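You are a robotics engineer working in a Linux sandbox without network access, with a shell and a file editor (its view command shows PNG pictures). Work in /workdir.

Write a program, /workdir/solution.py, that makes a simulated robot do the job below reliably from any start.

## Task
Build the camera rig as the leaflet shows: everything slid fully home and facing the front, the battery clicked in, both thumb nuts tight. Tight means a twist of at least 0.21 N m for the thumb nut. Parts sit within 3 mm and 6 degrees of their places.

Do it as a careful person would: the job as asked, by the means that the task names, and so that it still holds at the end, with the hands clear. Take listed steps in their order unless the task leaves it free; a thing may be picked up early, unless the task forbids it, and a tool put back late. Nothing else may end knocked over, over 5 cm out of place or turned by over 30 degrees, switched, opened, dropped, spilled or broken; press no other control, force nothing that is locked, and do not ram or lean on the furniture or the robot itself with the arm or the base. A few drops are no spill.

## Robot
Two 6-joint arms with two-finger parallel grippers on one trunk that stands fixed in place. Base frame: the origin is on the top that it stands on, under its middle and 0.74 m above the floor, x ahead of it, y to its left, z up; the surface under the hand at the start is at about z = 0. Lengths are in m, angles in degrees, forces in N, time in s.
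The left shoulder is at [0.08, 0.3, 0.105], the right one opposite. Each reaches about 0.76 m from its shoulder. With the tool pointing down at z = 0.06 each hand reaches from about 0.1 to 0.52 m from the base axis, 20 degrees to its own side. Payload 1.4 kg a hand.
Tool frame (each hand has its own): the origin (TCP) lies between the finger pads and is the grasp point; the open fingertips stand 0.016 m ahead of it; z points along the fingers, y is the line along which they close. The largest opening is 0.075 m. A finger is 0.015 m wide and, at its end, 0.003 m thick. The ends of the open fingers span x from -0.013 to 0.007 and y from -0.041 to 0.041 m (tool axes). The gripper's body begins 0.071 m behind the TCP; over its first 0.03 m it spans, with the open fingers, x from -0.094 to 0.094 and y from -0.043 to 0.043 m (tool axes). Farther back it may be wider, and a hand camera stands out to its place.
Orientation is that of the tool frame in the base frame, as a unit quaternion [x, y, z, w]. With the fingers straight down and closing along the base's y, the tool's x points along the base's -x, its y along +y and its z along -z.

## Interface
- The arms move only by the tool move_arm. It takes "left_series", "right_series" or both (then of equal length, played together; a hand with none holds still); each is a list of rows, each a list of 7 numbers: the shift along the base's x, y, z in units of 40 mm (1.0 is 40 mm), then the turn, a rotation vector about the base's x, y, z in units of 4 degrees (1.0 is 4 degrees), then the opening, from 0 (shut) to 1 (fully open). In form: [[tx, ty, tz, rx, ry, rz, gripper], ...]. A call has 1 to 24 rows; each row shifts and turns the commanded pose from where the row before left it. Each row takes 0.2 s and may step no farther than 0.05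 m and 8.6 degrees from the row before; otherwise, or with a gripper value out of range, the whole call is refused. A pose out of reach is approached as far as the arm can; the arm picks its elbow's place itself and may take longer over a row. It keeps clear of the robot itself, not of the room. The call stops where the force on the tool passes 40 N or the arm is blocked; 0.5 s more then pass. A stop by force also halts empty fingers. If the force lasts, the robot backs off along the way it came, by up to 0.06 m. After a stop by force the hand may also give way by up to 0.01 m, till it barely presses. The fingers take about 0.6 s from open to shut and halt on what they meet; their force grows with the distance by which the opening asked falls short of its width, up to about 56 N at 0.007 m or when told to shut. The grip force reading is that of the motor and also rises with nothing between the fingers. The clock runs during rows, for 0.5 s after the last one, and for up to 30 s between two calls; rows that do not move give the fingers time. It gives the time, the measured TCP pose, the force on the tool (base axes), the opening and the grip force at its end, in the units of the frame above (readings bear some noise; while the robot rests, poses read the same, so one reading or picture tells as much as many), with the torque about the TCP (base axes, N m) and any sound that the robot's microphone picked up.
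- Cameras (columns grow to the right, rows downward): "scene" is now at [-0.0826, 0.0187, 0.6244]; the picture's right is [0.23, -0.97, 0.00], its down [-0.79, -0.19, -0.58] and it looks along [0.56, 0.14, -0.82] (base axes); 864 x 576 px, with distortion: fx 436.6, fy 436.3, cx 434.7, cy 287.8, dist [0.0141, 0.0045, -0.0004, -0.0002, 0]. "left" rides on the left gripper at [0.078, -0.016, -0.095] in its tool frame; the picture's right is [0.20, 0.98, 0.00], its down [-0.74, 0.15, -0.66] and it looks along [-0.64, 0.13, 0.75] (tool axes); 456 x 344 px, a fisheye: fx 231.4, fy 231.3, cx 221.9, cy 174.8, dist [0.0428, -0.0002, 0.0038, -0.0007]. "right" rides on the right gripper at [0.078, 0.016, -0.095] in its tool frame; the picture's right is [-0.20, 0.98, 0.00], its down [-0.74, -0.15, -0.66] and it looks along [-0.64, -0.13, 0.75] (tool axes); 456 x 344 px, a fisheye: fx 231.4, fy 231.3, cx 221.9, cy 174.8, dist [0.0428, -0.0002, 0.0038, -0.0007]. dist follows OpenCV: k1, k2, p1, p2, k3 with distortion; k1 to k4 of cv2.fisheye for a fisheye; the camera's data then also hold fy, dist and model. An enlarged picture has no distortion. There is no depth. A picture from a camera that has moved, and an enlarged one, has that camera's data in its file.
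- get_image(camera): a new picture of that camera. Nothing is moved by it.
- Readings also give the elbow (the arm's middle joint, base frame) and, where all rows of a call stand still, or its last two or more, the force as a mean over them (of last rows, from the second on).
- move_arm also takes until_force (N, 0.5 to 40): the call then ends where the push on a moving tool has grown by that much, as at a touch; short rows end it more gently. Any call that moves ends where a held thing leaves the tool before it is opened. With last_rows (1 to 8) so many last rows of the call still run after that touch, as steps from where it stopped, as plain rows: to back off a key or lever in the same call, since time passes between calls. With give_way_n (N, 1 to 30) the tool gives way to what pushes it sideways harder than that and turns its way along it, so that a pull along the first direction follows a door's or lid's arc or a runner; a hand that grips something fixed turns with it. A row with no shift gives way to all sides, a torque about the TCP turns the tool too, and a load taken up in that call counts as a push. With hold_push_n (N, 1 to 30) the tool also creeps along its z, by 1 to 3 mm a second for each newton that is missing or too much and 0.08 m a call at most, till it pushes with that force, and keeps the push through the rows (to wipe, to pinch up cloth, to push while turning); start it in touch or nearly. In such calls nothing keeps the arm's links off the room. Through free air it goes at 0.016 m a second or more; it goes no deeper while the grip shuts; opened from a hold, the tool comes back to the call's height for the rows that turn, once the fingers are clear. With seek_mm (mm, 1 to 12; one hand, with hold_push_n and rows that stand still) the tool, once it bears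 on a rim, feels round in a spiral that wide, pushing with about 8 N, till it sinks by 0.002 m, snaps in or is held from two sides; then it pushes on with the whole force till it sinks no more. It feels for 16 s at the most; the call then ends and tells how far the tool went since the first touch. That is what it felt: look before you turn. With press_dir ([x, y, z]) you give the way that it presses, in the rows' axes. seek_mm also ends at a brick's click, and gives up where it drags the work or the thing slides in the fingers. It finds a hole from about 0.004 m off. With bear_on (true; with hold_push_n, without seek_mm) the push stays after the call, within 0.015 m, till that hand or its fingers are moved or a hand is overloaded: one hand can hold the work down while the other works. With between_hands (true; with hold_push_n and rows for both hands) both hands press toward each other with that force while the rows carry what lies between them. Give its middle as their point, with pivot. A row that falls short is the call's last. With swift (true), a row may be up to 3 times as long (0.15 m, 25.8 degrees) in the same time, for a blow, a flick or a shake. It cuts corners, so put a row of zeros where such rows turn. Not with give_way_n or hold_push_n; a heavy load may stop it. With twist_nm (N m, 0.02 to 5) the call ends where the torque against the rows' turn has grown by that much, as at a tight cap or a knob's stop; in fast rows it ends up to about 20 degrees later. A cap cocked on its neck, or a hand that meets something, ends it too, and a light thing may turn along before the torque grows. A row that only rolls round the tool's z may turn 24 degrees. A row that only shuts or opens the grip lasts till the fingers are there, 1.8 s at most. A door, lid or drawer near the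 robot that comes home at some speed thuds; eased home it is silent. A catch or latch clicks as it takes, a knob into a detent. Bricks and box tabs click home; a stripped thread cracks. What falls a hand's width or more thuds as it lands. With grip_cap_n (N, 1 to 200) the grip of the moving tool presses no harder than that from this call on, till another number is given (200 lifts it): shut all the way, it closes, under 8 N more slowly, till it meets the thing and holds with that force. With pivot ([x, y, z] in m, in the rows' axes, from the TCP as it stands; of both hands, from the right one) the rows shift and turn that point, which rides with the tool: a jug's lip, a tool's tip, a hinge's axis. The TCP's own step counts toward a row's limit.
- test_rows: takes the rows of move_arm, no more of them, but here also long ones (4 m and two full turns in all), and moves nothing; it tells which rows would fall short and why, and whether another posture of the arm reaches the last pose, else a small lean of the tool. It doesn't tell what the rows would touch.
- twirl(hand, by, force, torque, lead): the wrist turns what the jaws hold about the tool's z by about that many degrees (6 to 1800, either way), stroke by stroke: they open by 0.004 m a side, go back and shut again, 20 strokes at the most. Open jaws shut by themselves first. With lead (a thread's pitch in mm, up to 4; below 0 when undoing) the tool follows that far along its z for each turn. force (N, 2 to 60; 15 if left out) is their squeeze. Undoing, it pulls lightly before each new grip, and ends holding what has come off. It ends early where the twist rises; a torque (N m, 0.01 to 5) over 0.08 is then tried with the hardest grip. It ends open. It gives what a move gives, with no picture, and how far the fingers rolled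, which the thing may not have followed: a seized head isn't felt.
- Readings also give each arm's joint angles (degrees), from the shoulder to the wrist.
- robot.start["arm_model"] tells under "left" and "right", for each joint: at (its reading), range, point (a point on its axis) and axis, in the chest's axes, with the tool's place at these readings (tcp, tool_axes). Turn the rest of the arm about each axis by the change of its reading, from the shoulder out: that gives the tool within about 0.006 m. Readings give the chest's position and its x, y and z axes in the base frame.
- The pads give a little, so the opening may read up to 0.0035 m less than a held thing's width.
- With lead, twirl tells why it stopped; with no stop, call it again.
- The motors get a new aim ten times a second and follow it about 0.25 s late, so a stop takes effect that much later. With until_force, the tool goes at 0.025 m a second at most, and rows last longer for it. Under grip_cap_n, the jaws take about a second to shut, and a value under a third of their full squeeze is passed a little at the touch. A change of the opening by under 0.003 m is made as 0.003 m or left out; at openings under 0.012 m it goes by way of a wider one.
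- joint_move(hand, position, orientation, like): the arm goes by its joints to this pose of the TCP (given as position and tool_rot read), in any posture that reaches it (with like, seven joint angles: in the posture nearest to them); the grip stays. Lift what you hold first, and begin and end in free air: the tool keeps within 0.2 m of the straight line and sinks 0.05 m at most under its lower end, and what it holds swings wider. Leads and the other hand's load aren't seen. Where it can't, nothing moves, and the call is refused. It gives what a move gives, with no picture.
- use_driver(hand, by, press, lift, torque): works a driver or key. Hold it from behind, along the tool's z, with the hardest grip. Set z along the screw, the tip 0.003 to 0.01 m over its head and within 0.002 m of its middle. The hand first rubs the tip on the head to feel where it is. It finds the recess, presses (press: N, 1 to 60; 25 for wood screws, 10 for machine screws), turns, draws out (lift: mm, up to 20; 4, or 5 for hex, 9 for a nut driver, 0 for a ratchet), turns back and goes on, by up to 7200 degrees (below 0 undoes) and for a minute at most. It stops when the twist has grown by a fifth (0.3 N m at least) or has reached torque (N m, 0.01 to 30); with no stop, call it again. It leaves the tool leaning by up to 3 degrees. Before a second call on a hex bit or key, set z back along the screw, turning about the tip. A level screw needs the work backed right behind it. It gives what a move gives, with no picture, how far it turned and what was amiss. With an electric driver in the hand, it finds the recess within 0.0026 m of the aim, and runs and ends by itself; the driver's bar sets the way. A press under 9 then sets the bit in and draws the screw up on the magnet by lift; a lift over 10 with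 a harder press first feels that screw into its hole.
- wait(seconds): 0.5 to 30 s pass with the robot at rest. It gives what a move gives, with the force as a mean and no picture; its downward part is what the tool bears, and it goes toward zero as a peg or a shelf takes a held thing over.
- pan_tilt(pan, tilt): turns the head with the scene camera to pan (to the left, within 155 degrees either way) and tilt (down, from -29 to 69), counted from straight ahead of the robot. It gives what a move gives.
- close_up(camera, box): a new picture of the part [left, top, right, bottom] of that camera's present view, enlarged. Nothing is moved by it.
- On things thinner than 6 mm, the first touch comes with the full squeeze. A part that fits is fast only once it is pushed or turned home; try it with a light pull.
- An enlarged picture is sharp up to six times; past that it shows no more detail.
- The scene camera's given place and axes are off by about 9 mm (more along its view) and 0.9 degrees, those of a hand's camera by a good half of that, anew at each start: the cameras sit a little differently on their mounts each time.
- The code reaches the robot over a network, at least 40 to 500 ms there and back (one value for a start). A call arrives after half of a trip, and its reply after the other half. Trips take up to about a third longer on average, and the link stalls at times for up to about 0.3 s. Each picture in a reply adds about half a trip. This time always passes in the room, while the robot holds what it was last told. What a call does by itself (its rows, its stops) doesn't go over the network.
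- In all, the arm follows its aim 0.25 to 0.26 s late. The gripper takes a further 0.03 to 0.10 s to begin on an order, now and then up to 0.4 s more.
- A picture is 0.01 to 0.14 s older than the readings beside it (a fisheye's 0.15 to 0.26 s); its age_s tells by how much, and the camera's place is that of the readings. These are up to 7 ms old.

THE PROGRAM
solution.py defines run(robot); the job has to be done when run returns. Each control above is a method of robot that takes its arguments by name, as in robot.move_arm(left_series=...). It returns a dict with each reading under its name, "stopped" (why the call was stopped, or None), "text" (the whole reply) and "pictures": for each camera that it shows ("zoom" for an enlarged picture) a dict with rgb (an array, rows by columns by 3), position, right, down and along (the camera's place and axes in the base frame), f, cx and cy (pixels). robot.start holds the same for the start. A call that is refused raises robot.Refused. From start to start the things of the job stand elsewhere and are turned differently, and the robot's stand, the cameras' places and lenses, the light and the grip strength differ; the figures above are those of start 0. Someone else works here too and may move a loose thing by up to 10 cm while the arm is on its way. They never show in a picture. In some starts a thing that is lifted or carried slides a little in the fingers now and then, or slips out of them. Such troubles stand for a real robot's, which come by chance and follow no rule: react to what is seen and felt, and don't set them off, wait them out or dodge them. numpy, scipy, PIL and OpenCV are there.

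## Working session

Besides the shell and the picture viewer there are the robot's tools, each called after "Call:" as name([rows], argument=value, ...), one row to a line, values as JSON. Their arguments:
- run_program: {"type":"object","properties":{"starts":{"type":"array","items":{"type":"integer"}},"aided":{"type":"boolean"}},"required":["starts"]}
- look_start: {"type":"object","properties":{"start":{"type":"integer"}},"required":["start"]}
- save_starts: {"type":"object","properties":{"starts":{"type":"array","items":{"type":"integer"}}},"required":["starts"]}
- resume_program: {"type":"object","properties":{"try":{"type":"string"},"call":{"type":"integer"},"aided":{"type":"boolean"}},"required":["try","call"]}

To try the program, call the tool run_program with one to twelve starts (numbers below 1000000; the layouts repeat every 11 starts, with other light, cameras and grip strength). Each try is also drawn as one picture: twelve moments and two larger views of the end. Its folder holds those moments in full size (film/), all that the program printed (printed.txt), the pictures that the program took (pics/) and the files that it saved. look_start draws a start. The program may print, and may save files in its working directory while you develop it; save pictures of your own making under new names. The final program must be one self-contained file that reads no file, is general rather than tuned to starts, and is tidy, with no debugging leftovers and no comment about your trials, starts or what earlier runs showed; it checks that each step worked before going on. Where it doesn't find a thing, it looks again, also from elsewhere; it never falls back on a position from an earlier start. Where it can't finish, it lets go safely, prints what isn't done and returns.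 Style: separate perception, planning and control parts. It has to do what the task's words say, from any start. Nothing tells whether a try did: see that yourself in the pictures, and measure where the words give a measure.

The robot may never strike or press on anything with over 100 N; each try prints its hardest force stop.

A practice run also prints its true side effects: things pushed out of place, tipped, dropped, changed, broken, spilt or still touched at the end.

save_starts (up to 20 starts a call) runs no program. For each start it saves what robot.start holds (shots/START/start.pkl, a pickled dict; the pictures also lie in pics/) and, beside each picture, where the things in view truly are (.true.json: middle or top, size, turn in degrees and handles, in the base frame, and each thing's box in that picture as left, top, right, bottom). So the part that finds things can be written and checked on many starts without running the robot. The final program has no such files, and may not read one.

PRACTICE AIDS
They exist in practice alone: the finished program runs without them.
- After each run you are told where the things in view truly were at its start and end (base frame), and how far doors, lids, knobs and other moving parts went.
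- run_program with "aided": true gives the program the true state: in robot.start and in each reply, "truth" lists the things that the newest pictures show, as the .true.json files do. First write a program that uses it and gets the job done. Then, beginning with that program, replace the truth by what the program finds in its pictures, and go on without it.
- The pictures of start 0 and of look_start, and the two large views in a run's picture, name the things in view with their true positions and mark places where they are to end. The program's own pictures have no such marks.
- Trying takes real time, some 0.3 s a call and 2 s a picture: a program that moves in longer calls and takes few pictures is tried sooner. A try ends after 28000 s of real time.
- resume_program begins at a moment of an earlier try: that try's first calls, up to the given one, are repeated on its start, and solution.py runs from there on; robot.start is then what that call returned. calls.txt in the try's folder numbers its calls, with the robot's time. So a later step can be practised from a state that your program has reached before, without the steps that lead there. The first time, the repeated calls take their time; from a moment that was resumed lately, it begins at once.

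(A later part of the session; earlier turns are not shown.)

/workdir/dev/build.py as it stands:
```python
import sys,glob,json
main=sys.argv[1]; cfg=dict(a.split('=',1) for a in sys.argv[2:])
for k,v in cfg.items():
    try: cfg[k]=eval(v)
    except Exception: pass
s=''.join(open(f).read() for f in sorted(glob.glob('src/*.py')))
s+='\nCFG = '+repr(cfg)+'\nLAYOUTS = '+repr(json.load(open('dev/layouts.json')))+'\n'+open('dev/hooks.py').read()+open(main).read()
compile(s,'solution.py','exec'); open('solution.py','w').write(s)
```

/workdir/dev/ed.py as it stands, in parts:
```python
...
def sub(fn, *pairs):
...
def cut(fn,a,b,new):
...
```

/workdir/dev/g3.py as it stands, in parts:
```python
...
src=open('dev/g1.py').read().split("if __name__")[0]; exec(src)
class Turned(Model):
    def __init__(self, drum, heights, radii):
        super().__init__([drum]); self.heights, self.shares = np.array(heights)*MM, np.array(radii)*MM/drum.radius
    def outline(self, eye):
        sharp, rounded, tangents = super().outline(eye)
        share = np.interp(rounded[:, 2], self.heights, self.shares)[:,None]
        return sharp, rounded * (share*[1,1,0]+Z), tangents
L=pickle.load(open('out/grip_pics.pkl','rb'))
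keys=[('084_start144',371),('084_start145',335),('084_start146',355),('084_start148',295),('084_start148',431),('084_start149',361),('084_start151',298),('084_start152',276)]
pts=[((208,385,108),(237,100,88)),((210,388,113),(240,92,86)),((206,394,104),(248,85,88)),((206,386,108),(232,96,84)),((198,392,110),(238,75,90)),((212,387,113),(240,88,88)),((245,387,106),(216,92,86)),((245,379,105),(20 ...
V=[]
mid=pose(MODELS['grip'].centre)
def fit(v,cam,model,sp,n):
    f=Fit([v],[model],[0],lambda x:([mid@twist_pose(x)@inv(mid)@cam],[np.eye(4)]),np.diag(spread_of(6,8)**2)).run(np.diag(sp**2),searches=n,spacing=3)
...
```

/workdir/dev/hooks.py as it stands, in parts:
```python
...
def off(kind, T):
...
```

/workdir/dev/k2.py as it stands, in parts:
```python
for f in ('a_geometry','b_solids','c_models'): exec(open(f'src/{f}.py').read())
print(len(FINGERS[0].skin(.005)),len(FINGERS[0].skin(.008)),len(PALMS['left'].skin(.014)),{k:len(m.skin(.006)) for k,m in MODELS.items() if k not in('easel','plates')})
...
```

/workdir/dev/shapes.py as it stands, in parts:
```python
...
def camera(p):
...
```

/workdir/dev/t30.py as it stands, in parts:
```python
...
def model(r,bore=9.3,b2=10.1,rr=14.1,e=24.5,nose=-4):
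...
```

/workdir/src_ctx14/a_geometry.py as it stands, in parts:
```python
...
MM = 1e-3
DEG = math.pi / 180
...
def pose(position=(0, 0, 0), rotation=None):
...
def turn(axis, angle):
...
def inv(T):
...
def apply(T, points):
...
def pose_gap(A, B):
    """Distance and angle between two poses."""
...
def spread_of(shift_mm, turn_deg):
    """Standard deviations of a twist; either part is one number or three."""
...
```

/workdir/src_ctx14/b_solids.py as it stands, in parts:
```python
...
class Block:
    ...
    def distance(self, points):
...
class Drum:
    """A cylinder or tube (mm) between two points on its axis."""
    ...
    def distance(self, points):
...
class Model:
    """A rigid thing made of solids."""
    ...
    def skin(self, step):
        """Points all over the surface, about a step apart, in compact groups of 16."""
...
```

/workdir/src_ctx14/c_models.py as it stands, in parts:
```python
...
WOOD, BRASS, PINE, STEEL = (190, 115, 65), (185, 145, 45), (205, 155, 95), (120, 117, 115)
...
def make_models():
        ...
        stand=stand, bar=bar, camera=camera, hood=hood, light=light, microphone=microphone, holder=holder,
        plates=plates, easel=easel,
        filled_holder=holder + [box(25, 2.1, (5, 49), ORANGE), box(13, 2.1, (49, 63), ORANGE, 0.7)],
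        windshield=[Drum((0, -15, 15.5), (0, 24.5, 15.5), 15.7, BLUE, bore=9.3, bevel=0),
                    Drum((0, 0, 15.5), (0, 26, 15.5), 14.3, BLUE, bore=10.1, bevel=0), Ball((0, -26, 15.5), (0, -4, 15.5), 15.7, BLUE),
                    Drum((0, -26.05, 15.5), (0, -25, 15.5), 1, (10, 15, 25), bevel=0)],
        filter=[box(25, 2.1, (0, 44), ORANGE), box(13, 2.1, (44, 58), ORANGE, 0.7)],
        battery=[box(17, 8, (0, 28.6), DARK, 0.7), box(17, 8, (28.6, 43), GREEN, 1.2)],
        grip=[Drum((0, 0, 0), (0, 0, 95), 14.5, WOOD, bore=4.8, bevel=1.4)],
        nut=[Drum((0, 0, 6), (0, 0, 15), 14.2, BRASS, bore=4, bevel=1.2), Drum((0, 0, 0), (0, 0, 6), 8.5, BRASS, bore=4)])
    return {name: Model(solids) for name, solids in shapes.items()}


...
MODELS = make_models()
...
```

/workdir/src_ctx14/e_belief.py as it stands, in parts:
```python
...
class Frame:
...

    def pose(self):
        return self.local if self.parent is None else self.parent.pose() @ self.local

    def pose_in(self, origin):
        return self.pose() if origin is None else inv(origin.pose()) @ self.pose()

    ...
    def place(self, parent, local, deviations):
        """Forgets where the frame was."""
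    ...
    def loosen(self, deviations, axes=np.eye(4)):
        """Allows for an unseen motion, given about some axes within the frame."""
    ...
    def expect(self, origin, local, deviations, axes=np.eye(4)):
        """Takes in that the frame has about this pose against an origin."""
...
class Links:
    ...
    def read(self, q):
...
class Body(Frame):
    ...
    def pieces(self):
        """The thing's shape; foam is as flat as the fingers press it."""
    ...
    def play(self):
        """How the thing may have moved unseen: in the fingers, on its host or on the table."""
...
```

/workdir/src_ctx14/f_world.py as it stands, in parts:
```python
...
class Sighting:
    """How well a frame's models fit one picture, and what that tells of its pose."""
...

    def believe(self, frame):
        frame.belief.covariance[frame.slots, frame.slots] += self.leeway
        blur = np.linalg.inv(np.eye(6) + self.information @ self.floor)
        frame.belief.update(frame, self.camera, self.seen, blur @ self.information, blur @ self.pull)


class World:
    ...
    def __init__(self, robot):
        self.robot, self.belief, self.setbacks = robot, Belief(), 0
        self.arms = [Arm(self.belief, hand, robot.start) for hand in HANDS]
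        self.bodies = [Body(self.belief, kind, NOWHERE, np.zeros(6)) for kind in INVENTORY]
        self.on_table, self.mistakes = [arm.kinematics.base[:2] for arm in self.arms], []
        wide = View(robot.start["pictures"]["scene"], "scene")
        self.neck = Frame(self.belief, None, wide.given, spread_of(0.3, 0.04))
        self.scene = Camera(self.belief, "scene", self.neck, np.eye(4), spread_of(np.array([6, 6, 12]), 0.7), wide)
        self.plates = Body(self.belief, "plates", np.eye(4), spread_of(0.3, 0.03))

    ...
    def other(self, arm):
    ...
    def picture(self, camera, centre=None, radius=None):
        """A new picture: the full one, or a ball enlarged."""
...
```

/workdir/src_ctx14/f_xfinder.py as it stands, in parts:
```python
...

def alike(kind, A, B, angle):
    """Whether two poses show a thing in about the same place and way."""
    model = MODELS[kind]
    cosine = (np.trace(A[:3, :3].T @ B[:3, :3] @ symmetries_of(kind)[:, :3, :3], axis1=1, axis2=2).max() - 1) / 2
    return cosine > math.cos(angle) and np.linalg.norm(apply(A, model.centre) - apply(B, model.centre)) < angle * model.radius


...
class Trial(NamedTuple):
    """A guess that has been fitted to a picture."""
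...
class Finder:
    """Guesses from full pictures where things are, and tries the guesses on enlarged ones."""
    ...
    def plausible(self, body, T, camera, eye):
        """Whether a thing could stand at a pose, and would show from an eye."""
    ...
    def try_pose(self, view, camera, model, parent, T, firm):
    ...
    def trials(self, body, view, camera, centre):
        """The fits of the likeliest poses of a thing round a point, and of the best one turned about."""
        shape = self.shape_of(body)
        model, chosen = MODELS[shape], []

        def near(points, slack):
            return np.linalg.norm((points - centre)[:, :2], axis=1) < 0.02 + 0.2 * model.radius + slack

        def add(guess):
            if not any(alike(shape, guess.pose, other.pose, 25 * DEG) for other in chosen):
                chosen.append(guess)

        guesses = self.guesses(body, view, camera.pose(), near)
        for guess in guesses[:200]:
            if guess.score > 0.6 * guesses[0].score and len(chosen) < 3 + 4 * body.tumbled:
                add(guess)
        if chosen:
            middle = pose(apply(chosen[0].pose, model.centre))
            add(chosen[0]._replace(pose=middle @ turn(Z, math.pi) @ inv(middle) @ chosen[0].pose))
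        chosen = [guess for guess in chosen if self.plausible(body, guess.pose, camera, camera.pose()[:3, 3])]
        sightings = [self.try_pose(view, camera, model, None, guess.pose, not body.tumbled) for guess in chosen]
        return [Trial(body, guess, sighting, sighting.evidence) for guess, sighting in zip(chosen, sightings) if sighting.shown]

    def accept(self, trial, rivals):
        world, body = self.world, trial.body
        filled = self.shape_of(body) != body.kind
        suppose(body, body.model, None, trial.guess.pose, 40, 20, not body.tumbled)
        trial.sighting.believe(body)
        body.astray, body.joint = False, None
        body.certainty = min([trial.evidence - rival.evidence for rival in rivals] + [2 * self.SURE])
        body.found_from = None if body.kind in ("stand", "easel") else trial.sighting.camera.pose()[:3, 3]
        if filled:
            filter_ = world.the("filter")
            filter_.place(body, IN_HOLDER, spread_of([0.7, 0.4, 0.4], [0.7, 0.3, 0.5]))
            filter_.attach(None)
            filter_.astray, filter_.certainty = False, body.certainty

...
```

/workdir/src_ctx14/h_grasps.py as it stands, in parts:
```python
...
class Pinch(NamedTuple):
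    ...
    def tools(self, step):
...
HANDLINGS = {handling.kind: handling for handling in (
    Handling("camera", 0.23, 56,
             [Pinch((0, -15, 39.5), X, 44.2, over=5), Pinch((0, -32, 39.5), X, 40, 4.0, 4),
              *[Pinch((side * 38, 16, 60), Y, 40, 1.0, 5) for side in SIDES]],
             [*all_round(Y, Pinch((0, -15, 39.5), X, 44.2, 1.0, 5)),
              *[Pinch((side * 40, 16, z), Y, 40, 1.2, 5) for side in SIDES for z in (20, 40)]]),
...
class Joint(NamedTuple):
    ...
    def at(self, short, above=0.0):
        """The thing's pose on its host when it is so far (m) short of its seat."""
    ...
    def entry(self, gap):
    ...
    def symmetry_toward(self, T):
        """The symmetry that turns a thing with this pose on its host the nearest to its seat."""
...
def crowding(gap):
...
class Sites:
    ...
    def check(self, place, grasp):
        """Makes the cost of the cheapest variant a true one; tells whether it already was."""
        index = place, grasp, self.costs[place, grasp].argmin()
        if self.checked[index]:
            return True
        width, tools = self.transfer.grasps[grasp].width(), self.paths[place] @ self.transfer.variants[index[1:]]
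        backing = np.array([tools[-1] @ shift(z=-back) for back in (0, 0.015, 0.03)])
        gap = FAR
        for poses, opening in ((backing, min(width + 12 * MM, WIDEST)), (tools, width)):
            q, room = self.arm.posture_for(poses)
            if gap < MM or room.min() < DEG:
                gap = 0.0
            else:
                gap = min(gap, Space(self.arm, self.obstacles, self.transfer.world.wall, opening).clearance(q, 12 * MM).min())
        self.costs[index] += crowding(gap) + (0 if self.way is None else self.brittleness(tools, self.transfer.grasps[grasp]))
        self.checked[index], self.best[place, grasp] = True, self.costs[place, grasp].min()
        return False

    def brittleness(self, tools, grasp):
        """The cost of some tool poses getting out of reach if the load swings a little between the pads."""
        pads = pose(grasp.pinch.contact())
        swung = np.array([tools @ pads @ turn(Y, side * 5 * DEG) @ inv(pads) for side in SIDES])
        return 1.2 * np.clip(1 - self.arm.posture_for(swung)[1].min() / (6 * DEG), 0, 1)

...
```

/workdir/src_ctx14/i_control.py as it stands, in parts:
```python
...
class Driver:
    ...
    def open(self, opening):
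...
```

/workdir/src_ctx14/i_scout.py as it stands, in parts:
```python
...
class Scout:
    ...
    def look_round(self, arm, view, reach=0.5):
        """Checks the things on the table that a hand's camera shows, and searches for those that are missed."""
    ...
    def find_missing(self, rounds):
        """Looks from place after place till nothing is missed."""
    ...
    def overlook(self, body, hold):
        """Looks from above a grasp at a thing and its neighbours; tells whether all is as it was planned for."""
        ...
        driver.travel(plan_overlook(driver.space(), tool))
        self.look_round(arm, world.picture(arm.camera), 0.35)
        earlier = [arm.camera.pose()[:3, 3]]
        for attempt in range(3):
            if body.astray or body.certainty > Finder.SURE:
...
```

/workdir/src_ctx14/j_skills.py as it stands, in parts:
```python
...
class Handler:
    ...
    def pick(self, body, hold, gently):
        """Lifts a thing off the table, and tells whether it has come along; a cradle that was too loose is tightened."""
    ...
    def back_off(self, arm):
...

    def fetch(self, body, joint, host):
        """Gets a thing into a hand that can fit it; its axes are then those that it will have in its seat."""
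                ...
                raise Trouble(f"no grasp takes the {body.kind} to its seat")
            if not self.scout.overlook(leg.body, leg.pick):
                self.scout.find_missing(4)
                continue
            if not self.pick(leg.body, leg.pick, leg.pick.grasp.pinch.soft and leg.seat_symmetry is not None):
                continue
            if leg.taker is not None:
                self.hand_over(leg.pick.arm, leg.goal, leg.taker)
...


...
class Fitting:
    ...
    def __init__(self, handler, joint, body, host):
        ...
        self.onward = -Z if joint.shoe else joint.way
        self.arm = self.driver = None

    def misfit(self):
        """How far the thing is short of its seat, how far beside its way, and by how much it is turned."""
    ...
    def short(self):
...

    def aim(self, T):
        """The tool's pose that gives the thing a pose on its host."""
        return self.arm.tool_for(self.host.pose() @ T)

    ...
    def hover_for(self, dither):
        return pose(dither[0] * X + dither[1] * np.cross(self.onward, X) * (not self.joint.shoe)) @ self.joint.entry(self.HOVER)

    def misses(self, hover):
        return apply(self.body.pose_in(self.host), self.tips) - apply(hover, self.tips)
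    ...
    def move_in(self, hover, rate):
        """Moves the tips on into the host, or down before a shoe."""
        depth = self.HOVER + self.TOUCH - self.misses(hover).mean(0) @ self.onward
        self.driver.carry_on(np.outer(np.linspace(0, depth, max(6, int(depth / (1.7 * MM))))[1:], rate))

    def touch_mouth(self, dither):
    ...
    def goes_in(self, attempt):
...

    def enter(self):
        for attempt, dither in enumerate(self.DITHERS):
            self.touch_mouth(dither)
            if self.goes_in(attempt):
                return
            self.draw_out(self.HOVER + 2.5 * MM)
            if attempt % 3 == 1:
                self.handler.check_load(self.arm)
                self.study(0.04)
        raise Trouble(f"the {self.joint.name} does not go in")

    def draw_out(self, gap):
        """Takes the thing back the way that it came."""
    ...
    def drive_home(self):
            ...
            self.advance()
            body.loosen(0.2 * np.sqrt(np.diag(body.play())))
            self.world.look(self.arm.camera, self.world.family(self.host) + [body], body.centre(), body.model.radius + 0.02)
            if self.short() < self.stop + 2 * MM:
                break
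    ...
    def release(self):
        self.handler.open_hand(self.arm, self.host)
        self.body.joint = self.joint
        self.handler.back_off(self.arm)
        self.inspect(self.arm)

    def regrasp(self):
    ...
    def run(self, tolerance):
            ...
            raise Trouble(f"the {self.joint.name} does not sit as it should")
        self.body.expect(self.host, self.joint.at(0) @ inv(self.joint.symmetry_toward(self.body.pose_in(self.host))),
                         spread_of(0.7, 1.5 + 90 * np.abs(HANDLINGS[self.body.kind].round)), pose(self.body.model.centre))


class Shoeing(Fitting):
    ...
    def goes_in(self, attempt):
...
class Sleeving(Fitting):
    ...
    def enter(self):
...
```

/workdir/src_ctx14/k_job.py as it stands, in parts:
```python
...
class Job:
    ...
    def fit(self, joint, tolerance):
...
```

```bash
cd /workdir; cp -r src src_ctx15; cat dev/ed.py; cat > /tmp/e1.py <<'E'
exec(open('dev/ed.py').read())
# grip profile
s=open('src/b_solids.py').read()
s+='''

class Turned(Model):
    """An upright drum whose outline swells and narrows a little; its radii are given at some heights (mm)."""

    def __init__(self, drum, heights, radii):
        super().__init__([drum])
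        self.heights, self.shares = np.array(heights) * MM, np.array(radii) * MM / drum.radius

    def outline(self, eye):
        sharp, rounded, tangents = super().outline(eye)
        return sharp, rounded * (np.interp(rounded[:, 2:], self.heights, self.shares) * (X + Y) + Z), tangents
'''
open('src/b_solids.py','w').write(s)
sub('c_models','''        grip=[Drum((0, 0, 0), (0, 0, 95), 14.5, WOOD, bore=4.8, bevel=1.4)],
''','',
'''    return {name: Model(solids) for name, solids in shapes.items()}''',
'''    grip = Turned(Drum((0, 0, 0), (0, 0, 95), 14.5, WOOD, bore=4.9, bevel=0.3), (0, 19, 46, 84, 95), (14.2, 14.95, 14.1, 14.9, 14.4))
    return dict({name: Model(solids) for name, solids in shapes.items()}, grip=grip)''')
# hover
sub('j_skills','''        self.arm = self.driver = None

    def misfit''','''        self.arm, self.driver, self.hover = None, None, self.HOVER

    def misfit''',
'''@ self.joint.entry(self.HOVER)

    def misses''','''@ self.joint.entry(self.hover)

    def misses''',
'''depth = self.HOVER + self.TOUCH - self.misses''','''depth = self.hover + self.TOUCH - self.misses''',
'''    def enter(self):
        for attempt, dither in enumerate(self.DITHERS):
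            self.touch_mouth(dither)
            if self.goes_in(attempt):
                return
            self.draw_out(self.HOVER + 2.5 * MM)
''','''    def enter(self):
        """Feels for the mouth; where its rim is met sooner than reckoned, the next try starts that much farther off."""
        for attempt, dither in enumerate(self.DITHERS):
            self.touch_mouth(dither)
            if self.goes_in(attempt):
                return
            self.hover = self.HOVER + np.clip(self.short() - self.travel, 0, 4 * MM) * (not self.joint.shoe)
            self.draw_out(self.hover + 2.5 * MM)
''',
# square on host
'''    def aim(self, T):
        """The tool's pose that gives the thing a pose on its host."""''','''    def expect_seat(self, shift_mm, turn_deg):
        """Takes in that the thing lies in its seat, as nearly as given."""
        body = self.body
        seat = self.joint.at(0) @ inv(self.joint.symmetry_toward(body.pose_in(self.host)))
        body.expect(self.host, seat, spread_of(shift_mm, turn_deg + 90 * np.abs(HANDLINGS[body.kind].round)), pose(body.model.centre))

    def aim(self, T):
        """The tool's pose that gives the thing a pose on its host."""''',
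'''        self.body.expect(self.host, self.joint.at(0) @ inv(self.joint.symmetry_toward(self.body.pose_in(self.host))),
                         spread_of(0.7, 1.5 + 90 * np.abs(HANDLINGS[self.body.kind].round)), pose(self.body.model.centre))
''','''        self.expect_seat(0.7, 1.5)
''',
'''            body.loosen(0.2 * np.sqrt(np.diag(body.play())))
''','''            body.loosen(0.2 * np.sqrt(np.diag(body.play())))
            self.expect_seat(200, 2.5)
''',
'''        self.body.joint = self.joint
        self.handler.back_off(self.arm)
''','''        self.body.joint = self.joint
        self.expect_seat(200, 2.5)
        self.handler.back_off(self.arm)
''',
# failed grasps
'''    def fetch(self, body, joint, host):''','''    def begin(self, leg):
        """Tells whether the thing of a leg has been picked up. A grasp that fails is remembered."""
        tool = leg.body.pose() @ leg.pick.tool()
        try:
            if self.scout.overlook(leg.body, leg.pick):
                return self.pick(leg.body, leg.pick, leg.pick.grasp.pinch.soft and leg.seat_symmetry is not None)
        except Trouble:
            self.world.failed_grasps.append((leg.pick.arm, tool))
            raise
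        self.scout.find_missing(4)
        return False

    def fetch(self, body, joint, host):''',
'''            if not self.scout.overlook(leg.body, leg.pick):
                self.scout.find_missing(4)
                continue
            if not self.pick(leg.body, leg.pick, leg.pick.grasp.pinch.soft and leg.seat_symmetry is not None):
                continue
''','''            if not self.begin(leg):
                continue
''')
sub('f_world','''self.on_table, self.mistakes = [arm.kinematics.base[:2] for arm in self.arms], []''',
'''self.on_table, self.mistakes, self.failed_grasps = [arm.kinematics.base[:2] for arm in self.arms], [], []''',
'''    def believe(self, frame):''','''    def pose(self):
        """Where the first model lies by this fit."""
        return self.fit.place(self.fit.x)[1][0]

    def believe(self, frame):''')
sub('h_grasps','''        self.costs[index] += crowding(gap) + (0 if self.way is None else self.brittleness(tools, self.transfer.grasps[grasp]))
''','''        risk = self.ill_fame(tools[-1]) if self.way is None else self.brittleness(tools, self.transfer.grasps[grasp])
        self.costs[index] += crowding(gap) + risk
''','''    def brittleness(self, tools, grasp):''','''    def ill_fame(self, tool):
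        """The cost of a tool pose being like those at which a grasp has failed."""
        gaps = [pose_gap(tool, failed) for arm, failed in self.transfer.world.failed_grasps if arm is self.arm]
        return sum(1.5 * math.exp(-(distance / 0.012) ** 2 - (angle / (16 * DEG)) ** 2) for distance, angle in gaps)

    def brittleness(self, tools, grasp):''')
# flipped rival
cut('f_xfinder','''        def add(guess):
            if not any(alike(shape''','''    def accept(self''','''        def attempt(guess):
            if self.plausible(body, guess.pose, camera, camera.pose()[:3, 3]):
                sighting = self.try_pose(view, camera, model, None, guess.pose, not body.tumbled)
                if sighting.shown:
                    trials.append(Trial(body, guess, sighting, sighting.evidence))

        guesses = self.guesses(body, view, camera.pose(), near)
        for guess in guesses[:200]:
            if (guess.score > 0.6 * guesses[0].score and len(chosen) < 3 + 4 * body.tumbled
                    and not any(alike(shape, guess.pose, other.pose, 25 * DEG) for other in chosen)):
                chosen.append(guess)
                attempt(guess)
        if trials:
            best = max(trials, key=lambda trial: trial.evidence)
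            fitted = best.sighting.pose()
            middle = pose(apply(fitted, np.median(model.skin(7 * MM), axis=(0, 1))))
            about = middle @ turn(Z, math.pi) @ inv(middle) @ fitted
            if not alike(shape, about, fitted, 25 * DEG):
                attempt(best.guess._replace(pose=about))
        return trials

''')
sub('f_xfinder','model, chosen = MODELS[shape], []','model, chosen, trials = MODELS[shape], [], []')
sub('i_scout','''        self.look_round(arm, world.picture(arm.camera), 0.35)
        earlier = [arm.camera.pose()[:3, 3]]
''','''        view, earlier = world.picture(arm.camera), [arm.camera.pose()[:3, 3]]
        self.look_round(arm, view, 0.35)
        if body.kind != "filter" and (body.setbacks or Sighting(world, view, arm.camera, body, body.pieces()).score < 0.88):
            body.certainty = min(body.certainty, Finder.SURE)
''')
E
python3 /tmp/e1.py; sed -n '/def trials/,/def accept/p' src/f_xfinder.py; python3 - <<'E'
exec(open('dev/c1.py').read())
for k,m in MODELS.items(): print(k,np.round(np.median(m.skin(7*MM),axis=(0,1))/MM,1),np.round(m.centre/MM,1))
E
```

```text
def _fn(fn): return fn if '/' in fn else f'src/{fn}.py'
def sub(fn, *pairs):
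    fn=_fn(fn); s=open(fn).read()
    for a,b in zip(pairs[::2],pairs[1::2]):
        assert s.count(a)==1,(fn,s.count(a),a)
        s=s.replace(a,b)
    open(fn,'w').write(s)
def cut(fn,a,b,new):
    fn=_fn(fn); s=open(fn).read(); i=s.index(a); j=s.index(b,i) if b else len(s)
    open(fn,'w').write(s[:i]+new+s[j:])
    def trials(self, body, view, camera, centre):
        """The fits of the likeliest poses of a thing round a point, and of the best one turned about."""
        shape = self.shape_of(body)
        model, chosen, trials = MODELS[shape], [], []

        def near(points, slack):
            return np.linalg.norm((points - centre)[:, :2], axis=1) < 0.02 + 0.2 * model.radius + slack

        def attempt(guess):
            if self.plausible(body, guess.pose, camera, camera.pose()[:3, 3]):
                sighting = self.try_pose(view, camera, model, None, guess.pose, not body.tumbled)
                if sighting.shown:
                    trials.append(Trial(body, guess, sighting, sighting.evidence))

        guesses = self.guesses(body, view, camera.pose(), near)
        for guess in guesses[:200]:
            if (guess.score > 0.6 * guesses[0].score and len(chosen) < 3 + 4 * body.tumbled
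                    and not any(alike(shape, guess.pose, other.pose, 25 * DEG) for other in chosen)):
                chosen.append(guess)
                attempt(guess)
        if trials:
            best = max(trials, key=lambda trial: trial.evidence)
            fitted = best.sighting.pose()
            middle = pose(apply(fitted, np.median(model.skin(7 * MM), axis=(0, 1))))
            about = middle @ turn(Z, math.pi) @ inv(middle) @ fitted
            if not alike(shape, about, fitted, 25 * DEG):
                attempt(best.guess._replace(pose=about))
        return trials

    def accept(self, trial, rivals):
stand [ 1.   2.5 11.5] [ 0.  0. 82.]
bar [1. 9. 7.] [0.  0.  9.1]
camera [ 0. 10. 42.] [ 0.  -0.5 35.6]
hood [ 0.   1.4 25.9] [ 0.  0. 25.]
light [ 2.2 -4.8 31.9] [ 0.   0.  29.8]
microphone [ 0.   5.3 30.4] [ 0.   0.  23.7]
holder [-1.   2.6 11.2] [ 0.  0. 11.]
plates [  60.  -200.3   56. ] [60.   0.  79.5]
easel [  0.    5.3 141. ] [  0.    1.  202.5]
filled_holder [-0.5  2.1 16. ] [ 0.   0.  31.5]
windshield [ 2.7 -1.  15.5] [ 0.  -0.  15.5]
filter [ 2.  0. 28.] [ 0.  0. 29.]
battery [ 4. -1. 28.] [ 0.   0.  21.5]
nut [ 2.7  2.8 13. ] [0.  0.  7.5]
grip [ 0.8  0.8 49. ] [ 0.   0.  47.5]
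```

```bash
cd /workdir; cat > /tmp/e2.py <<'E'
exec(open('dev/ed.py').read())
sub('f_xfinder','np.median(model.skin(7 * MM), axis=(0, 1))','pivot_of(shape)',
'''def alike(kind, A, B, angle):''','''@functools.cache
def pivot_of(kind):
    """The point about which a thing, turned front to back, comes nearest to its own shape."""
    model = MODELS[kind]
    skin = model.skin(7 * MM).reshape(-1, 3)
    return min(model.centre + np.outer(np.arange(-15, 16) * MM, Y),
               key=lambda point: np.minimum(np.abs(model.distance((skin - point) * [-1, -1, 1] + point)), 4 * MM).sum())


def alike(kind, A, B, angle):''')
E
python3 /tmp/e2.py; head -30 src/a_geometry.py; cat dev/m10.py
```

```text
"""Builds the camera rig of the leaflet with a two-armed robot."""
import contextlib
import itertools
import math
import re
from typing import NamedTuple

import cv2
import numpy as np
from scipy import ndimage, optimize
from scipy.spatial import ConvexHull
from scipy.spatial.transform import Rotation

# =====================================================================================
# Geometry and kinematics
# =====================================================================================

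MM = 1e-3
DEG = math.pi / 180
X, Y, Z = np.eye(3)
HANDS = ("left", "right")


def unit(v):
    v = np.asarray(v, float)
    return v / (np.linalg.norm(v, axis=-1, keepdims=True) + 1e-12)


def rot(vector):
    """Rotation matrix of a rotation vector."""
class Stop(BaseException): pass
_fit = Job.fit
def _f(s, joint, tol):
    if s.fitting is None and (s.done or ['start'])[-1] not in s.__dict__.setdefault('saved', []):
        s.saved.append((s.done or ['start'])[-1]); save(s, s.saved[-1])
        if CFG.get('until') == s.saved[-1]: raise Stop
    say('=====', joint.name, f'cpu {time.process_time():.0f}', time.strftime('%H:%M:%S'))
    if s.world.setbacks > CFG.get('setbacks', 99): raise Stop
    _fit(s, joint, tol)
Job.fit = _f
def run(robot):
    global ROBOT
    ROBOT = Counted(robot)
    if 'state' in CFG: job = load('/workdir/runs/' + CFG['state'])
    else:
        if robot.start.get('truth'): TRUE.extend(layout_of(robot))
        job = Job(ROBOT)
    JOB.append(job)
    if 'depth' in CFG: job.handler.cradle_depth = CFG['depth'] * MM
    try:
        if 'state' in CFG: job.scout.start = lambda: None
        if CFG.get('until') == 'found':
            job.persist(job.scout.start, 1); job.persist(lambda: job.scout.find_missing(8), 1); say('END', [f'{b.kind[:4]} {off(b.kind, b.pose())} c{b.certainty:.0f}' for b in job.world.known()], 'MISSING', [b.kind for b in job.world.missing()])
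        else: job.run()
    except Stop: pass
    say('FINISHED', job.done, f'cpu {time.process_time():.0f}', time.strftime('%H:%M:%S'))
```

```bash
cd /workdir; sed -i 's/^import contextlib$/import contextlib\nimport functools/' src/a_geometry.py; python3 - <<'E'
exec(open('dev/c1.py').read())
for k in ('bar','camera','hood','light','microphone','windshield','stand','easel','battery','nut'): print(k,np.round(pivot_of(k)/MM,1))
E
cat dev/t42.py; sed -n 150,220p src/h_grasps.py; grep -n "def pose_gap" -A8 src/a_geometry.py
```

```text
bar [ 0.  11.   9.1]
camera [ 0.  14.5 35.6]
hood [ 0.  0. 25.]
light [ 0.   4.  29.8]
microphone [ 0.   6.  23.7]
windshield [ 0.  -0.  15.5]
stand [ 0.  5. 82.]
easel [  0.    5.  202.5]
battery [ 0.   0.  21.5]
nut [0.  0.  7.5]
# whole-job planning coverage: layouts x calibrations, stand jitter.  usage: t42.py seed jitter_m layouts
exec(open('/workdir/dev/t4.py').read().split("if __name__")[0])
rng=np.random.default_rng(int(sys.argv[1])); jit=float(sys.argv[2]); cals=pickle.load(open('dev/cals.pkl','rb'))[7:]
own=len(sys.argv)>4
for k in sys.argv[3].split(','):
    w=laid(LAYOUTS[k]); ci=int(k) if own else rng.integers(len(cals))
    for a,(B,e) in zip(w.arms,cals[ci]): a.links.base.local=B; a.links.errors=e
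    d=rng.uniform(-jit,jit,2); M=shift(*d)@pose((.43,.1,0))@turn(Z,rng.uniform(-4,4)*jit)@pose((-.43,-.1,0))
    for b in w.bodies: b.place(None,M@b.pose(),np.zeros(6))
    notes=[]; t0=time.time()
    for j in JOINTS:
        host=w.the(j.host); seat=apply(host.pose(),np.array(j.seat)*MM)
        b=min((b for b in w.bodies if b.kind==j.kind and b.joint is None),key=lambda b:np.linalg.norm(b.centre()-seat)); out=[]; c=b.centre()
        for _ in range(6):
            leg=plan_leg(w,b,j,host); out.append(describe(leg))
            if leg is None or leg.seat_symmetry is not None: break
            leg.body.place(None,leg.goal,np.zeros(6))
        if len(out)>2 or leg is None or leg.taker or leg.cost>4.5: notes.append(f'{j.name} {c.round(2)}: '+' | '.join(out))
        b.place(host,j.at(j.last_stretch*MM)@twist_pose(rng.normal(size=6)*spread_of(.6,.4)),np.zeros(6)); b.joint=j
        if j.kind=='battery' and plan_press(w,b,apply(b.pose(),b.model.high*Z),host.pose()[:3,:3]@Y) is None: notes.append('NO PRESS')
        if j.kind=='nut':
            p=plan_stroke(w,b,host.pose()@j.at(7*MM))
            if p is None or len(p[2])<9: notes.append(f'{j.name} STROKE {p and 6*len(p[2])-6}')
        if plan_regrasp(w,b,j,host) is None: notes.append(f'{j.name} NO REGRASP')
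        b.place(host,j.at(0)@twist_pose(rng.normal(size=6)*spread_of(.6,.4)),np.zeros(6))
    print(f'L{k} cal{ci} d{(d/MM).round()} stand {w.the("stand").centre()[:2].round(3)} {time.time()-t0:.0f}s',*notes,sep='\n    ',flush=True)
             [Pinch((0, 0, 37.5), X, 34, over=3), Pinch((0, 0, 37), Y, 16, 0.5, 4), Pinch((0, 0, 21), X, 34, 0.3, 3)],
             [Pinch((0, 0, 21.5), Z, 43, 0.5, 3), Pinch((0, 0, 21), Y, 16, 0.7, 4), Pinch((0, 0, 6), X, 34, 0.5, 3)],
             spins(Z, (0, 0, 0), 2), (np.eye(3), LYING)),
    Handling("hood", 0.03, 40,
             [Pinch((0, 0, 25), X, 56), Pinch((0, 0, 38), X, 56, 0.4, 5), Pinch((0, 0, 12), X, 56, 0.4, 5),
              Pinch((0, 0, 25), Z, 50, 0.2), *[Pinch((side * 26, 0, 38), Y, 30, 1.0, 4) for side in SIDES]],
             [Pinch((0, 0, 48), Y, 30, 1.0, 4), *[Pinch((0, side * 8, 25), X, 56, 0.6, 3) for side in SIDES],
              *[Pinch((0, side * 8, 25), Z, 50, 0.8, 3) for side in SIDES]],
             spins(Y, (0, 0, 25), 2)),
    Handling("grip", 0.05, 56,
             [Pinch((0, 0, 48), X, 29, 0, 9), Pinch((0, 0, 65), X, 29, 0.1, 9), Pinch((0, 0, 89), X, 29, 0.5, 6)],
             [Pinch((0, 0, 15), X, 29, 0.8, 6), Pinch((0, 0, 48), X, 29, 0.5, 4),
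              *[Pinch((0, 0, z), X, 29, 4.5 - 0.6 * over + 0.15 * (z - 88), over, weak=True) for z in (88, 92) for over in (7, 5, 3)]],
             spins(Z, (0, 0, 0), 24)),
    Handling("bar", 0.15, 56,
             [Pinch((0, 11, 7.5), Y, 32, over=1.5), *[Pinch((side * 45, -16, 7.5), X, 31, 0.3, 1.5) for side in SIDES]],
             [Pinch((0, 11, 6), Z, 12, 0.5, 5), Pinch((0, 11, 4), Y, 32, 0.5, 3),
              *[Pinch((side * 45, -16, 4), X, 31, 0.8, 3) for side in SIDES]]),
    Handling("nut", 0.03, 56, [Pinch((0, 0, 11), X, 28.4, over=4)],
             [Pinch((0, 0, 2.5), X, 17, 0.5, 2), Pinch((0, 0, 8.5), X, 28.4, 0.5, 2)], spins(Z, (0, 0, 0), 24)),
    Handling("light", 0.06, 56,
             [Pinch((0, 0, 45), X, 58, 0.2), Pinch((0, 0, 30), X, 58), Pinch((0, 4.3, 52), Y, 18.3, 1.0),
              *[Pinch((side * 25, 0, 48), Y, 27, 1.0, 3) for side in SIDES]],
             [*[Pinch((side * 25, 0, z), Y, 27, 1.0, 3) for side in SIDES for z in (24, 36)],
              *[Pinch((side * 22, 4.3, 37.8), Z, 43.6, 1.0, 3) for side in SIDES], Pinch((0, 1.7, 11.5), X, 22, 1.5, 2)]),
    Handling("microphone", 0.05, 56,
             [Pinch((0, 6.4, 34), X, 27, over=6), Pinch((0, -15, 34), X, 18.2, 0.4, 6),
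              Pinch((0, 27, 34), X, 20.4, 0.6, 6), Pinch((0, -31, 34), X, 18.2, 0.8, 6)],
             all_round(Y, Pinch((0, -17, 34), X, 18.2, 0.6, 4), Pinch((0, 29, 34), X, 20.4, 0.8, 4),
                       Pinch((0, -33, 34), X, 18.2, 1.0, 4))),
    Handling("filter", 0.01, 30,
             [Pinch((0, 0, 54), X, 26, over=4), Pinch((0, 0, 53), Y, 4.2, 0.2, 3)],
             [Pinch((0, 0, 33), X, 50, 0.6, 4), *[Pinch((side * 18, 0, 33), Y, 4.2, 0.5, 4) for side in SIDES],
              *[Pinch((0, 0, z), axis, width, 0.5, 0.2, down=side * Y)
                for side in SIDES for z, axis, width in ((25, X, 50), (52, X, 26), (29, Z, 58))]],
             spins(Z, (0, 0, 0), 2), ()),
    Handling("windshield", 0.005, 20, [Pinch((0, -2, 15.5), X, 31, over=10, soft=True)], [], spins(Y, (0, 0, 15.5), 24)))}


class Joint(NamedTuple):
    """Where a thing belongs on its host (mm), the way that it goes in, and how far from there it first meets it.

    Its tips have to find the host, it takes the forces (N), and the last stretch needs a latch pressed or a thread turned.
    """
    name: str
    kind: str
    host: str
    seat: tuple
    way: np.ndarray
    travel: float
    tips: tuple
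    forces: tuple
    shoe: bool = False
    last_stretch: float = 0.0

    def at(self, short, above=0.0):
        """The thing's pose on its host when it is so far (m) short of its seat."""
        return pose(np.array(self.seat) * MM - short * self.way + above * Z)

    def entry(self, gap):
        travel = self.travel * MM
        return self.at(travel, gap) if self.shoe else self.at(travel + gap)

    def symmetry_toward(self, T):
        """The symmetry that turns a thing with this pose on its host the nearest to its seat."""
        symmetries = HANDLINGS[self.kind].symmetries
        return symmetries[np.trace(T @ symmetries, axis1=1, axis2=2).argmax()]


FOOT = ((0, 0, 0),)
LIGHTLY, FIRMLY = (2.5, 3.5, 4), (3, 6, 9)
80:def pose_gap(A, B):
81-    """Distance and angle between two poses."""
82-    return np.linalg.norm(A[:3, 3] - B[:3, 3]), np.linalg.norm(rotvec(A[:3, :3].T @ B[:3, :3]))
83-
84-
85-def blend(A, B, share):
86-    return pose(A[:3, 3] + share * (B[:3, 3] - A[:3, 3]),
87-                rot(share * rotvec(B[:3, :3] @ A[:3, :3].T)) @ A[:3, :3])
88-
```

```bash
cd /workdir; timeout 300 python3 dev/t42.py 1 0.01 4,9; python3 dev/build.py dev/m10.py setbacks=25 && python3 -m pyflakes solution.py 2>/dev/null | head; cat src/*.py > /tmp/clean.py; python3 -m pyflakes /tmp/clean.py
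```

```text
L4 cal5 d[ 9. -7.] stand [0.44 0.19] 14s
    battery [0.49 0.39 0.01]: battery l(0, 0, 37.5)0deg cost 4.6 seat
L9 cal5 d[-7.  9.] stand [0.39 0.1 ] 16s
python3.13: No module named pyflakes
```

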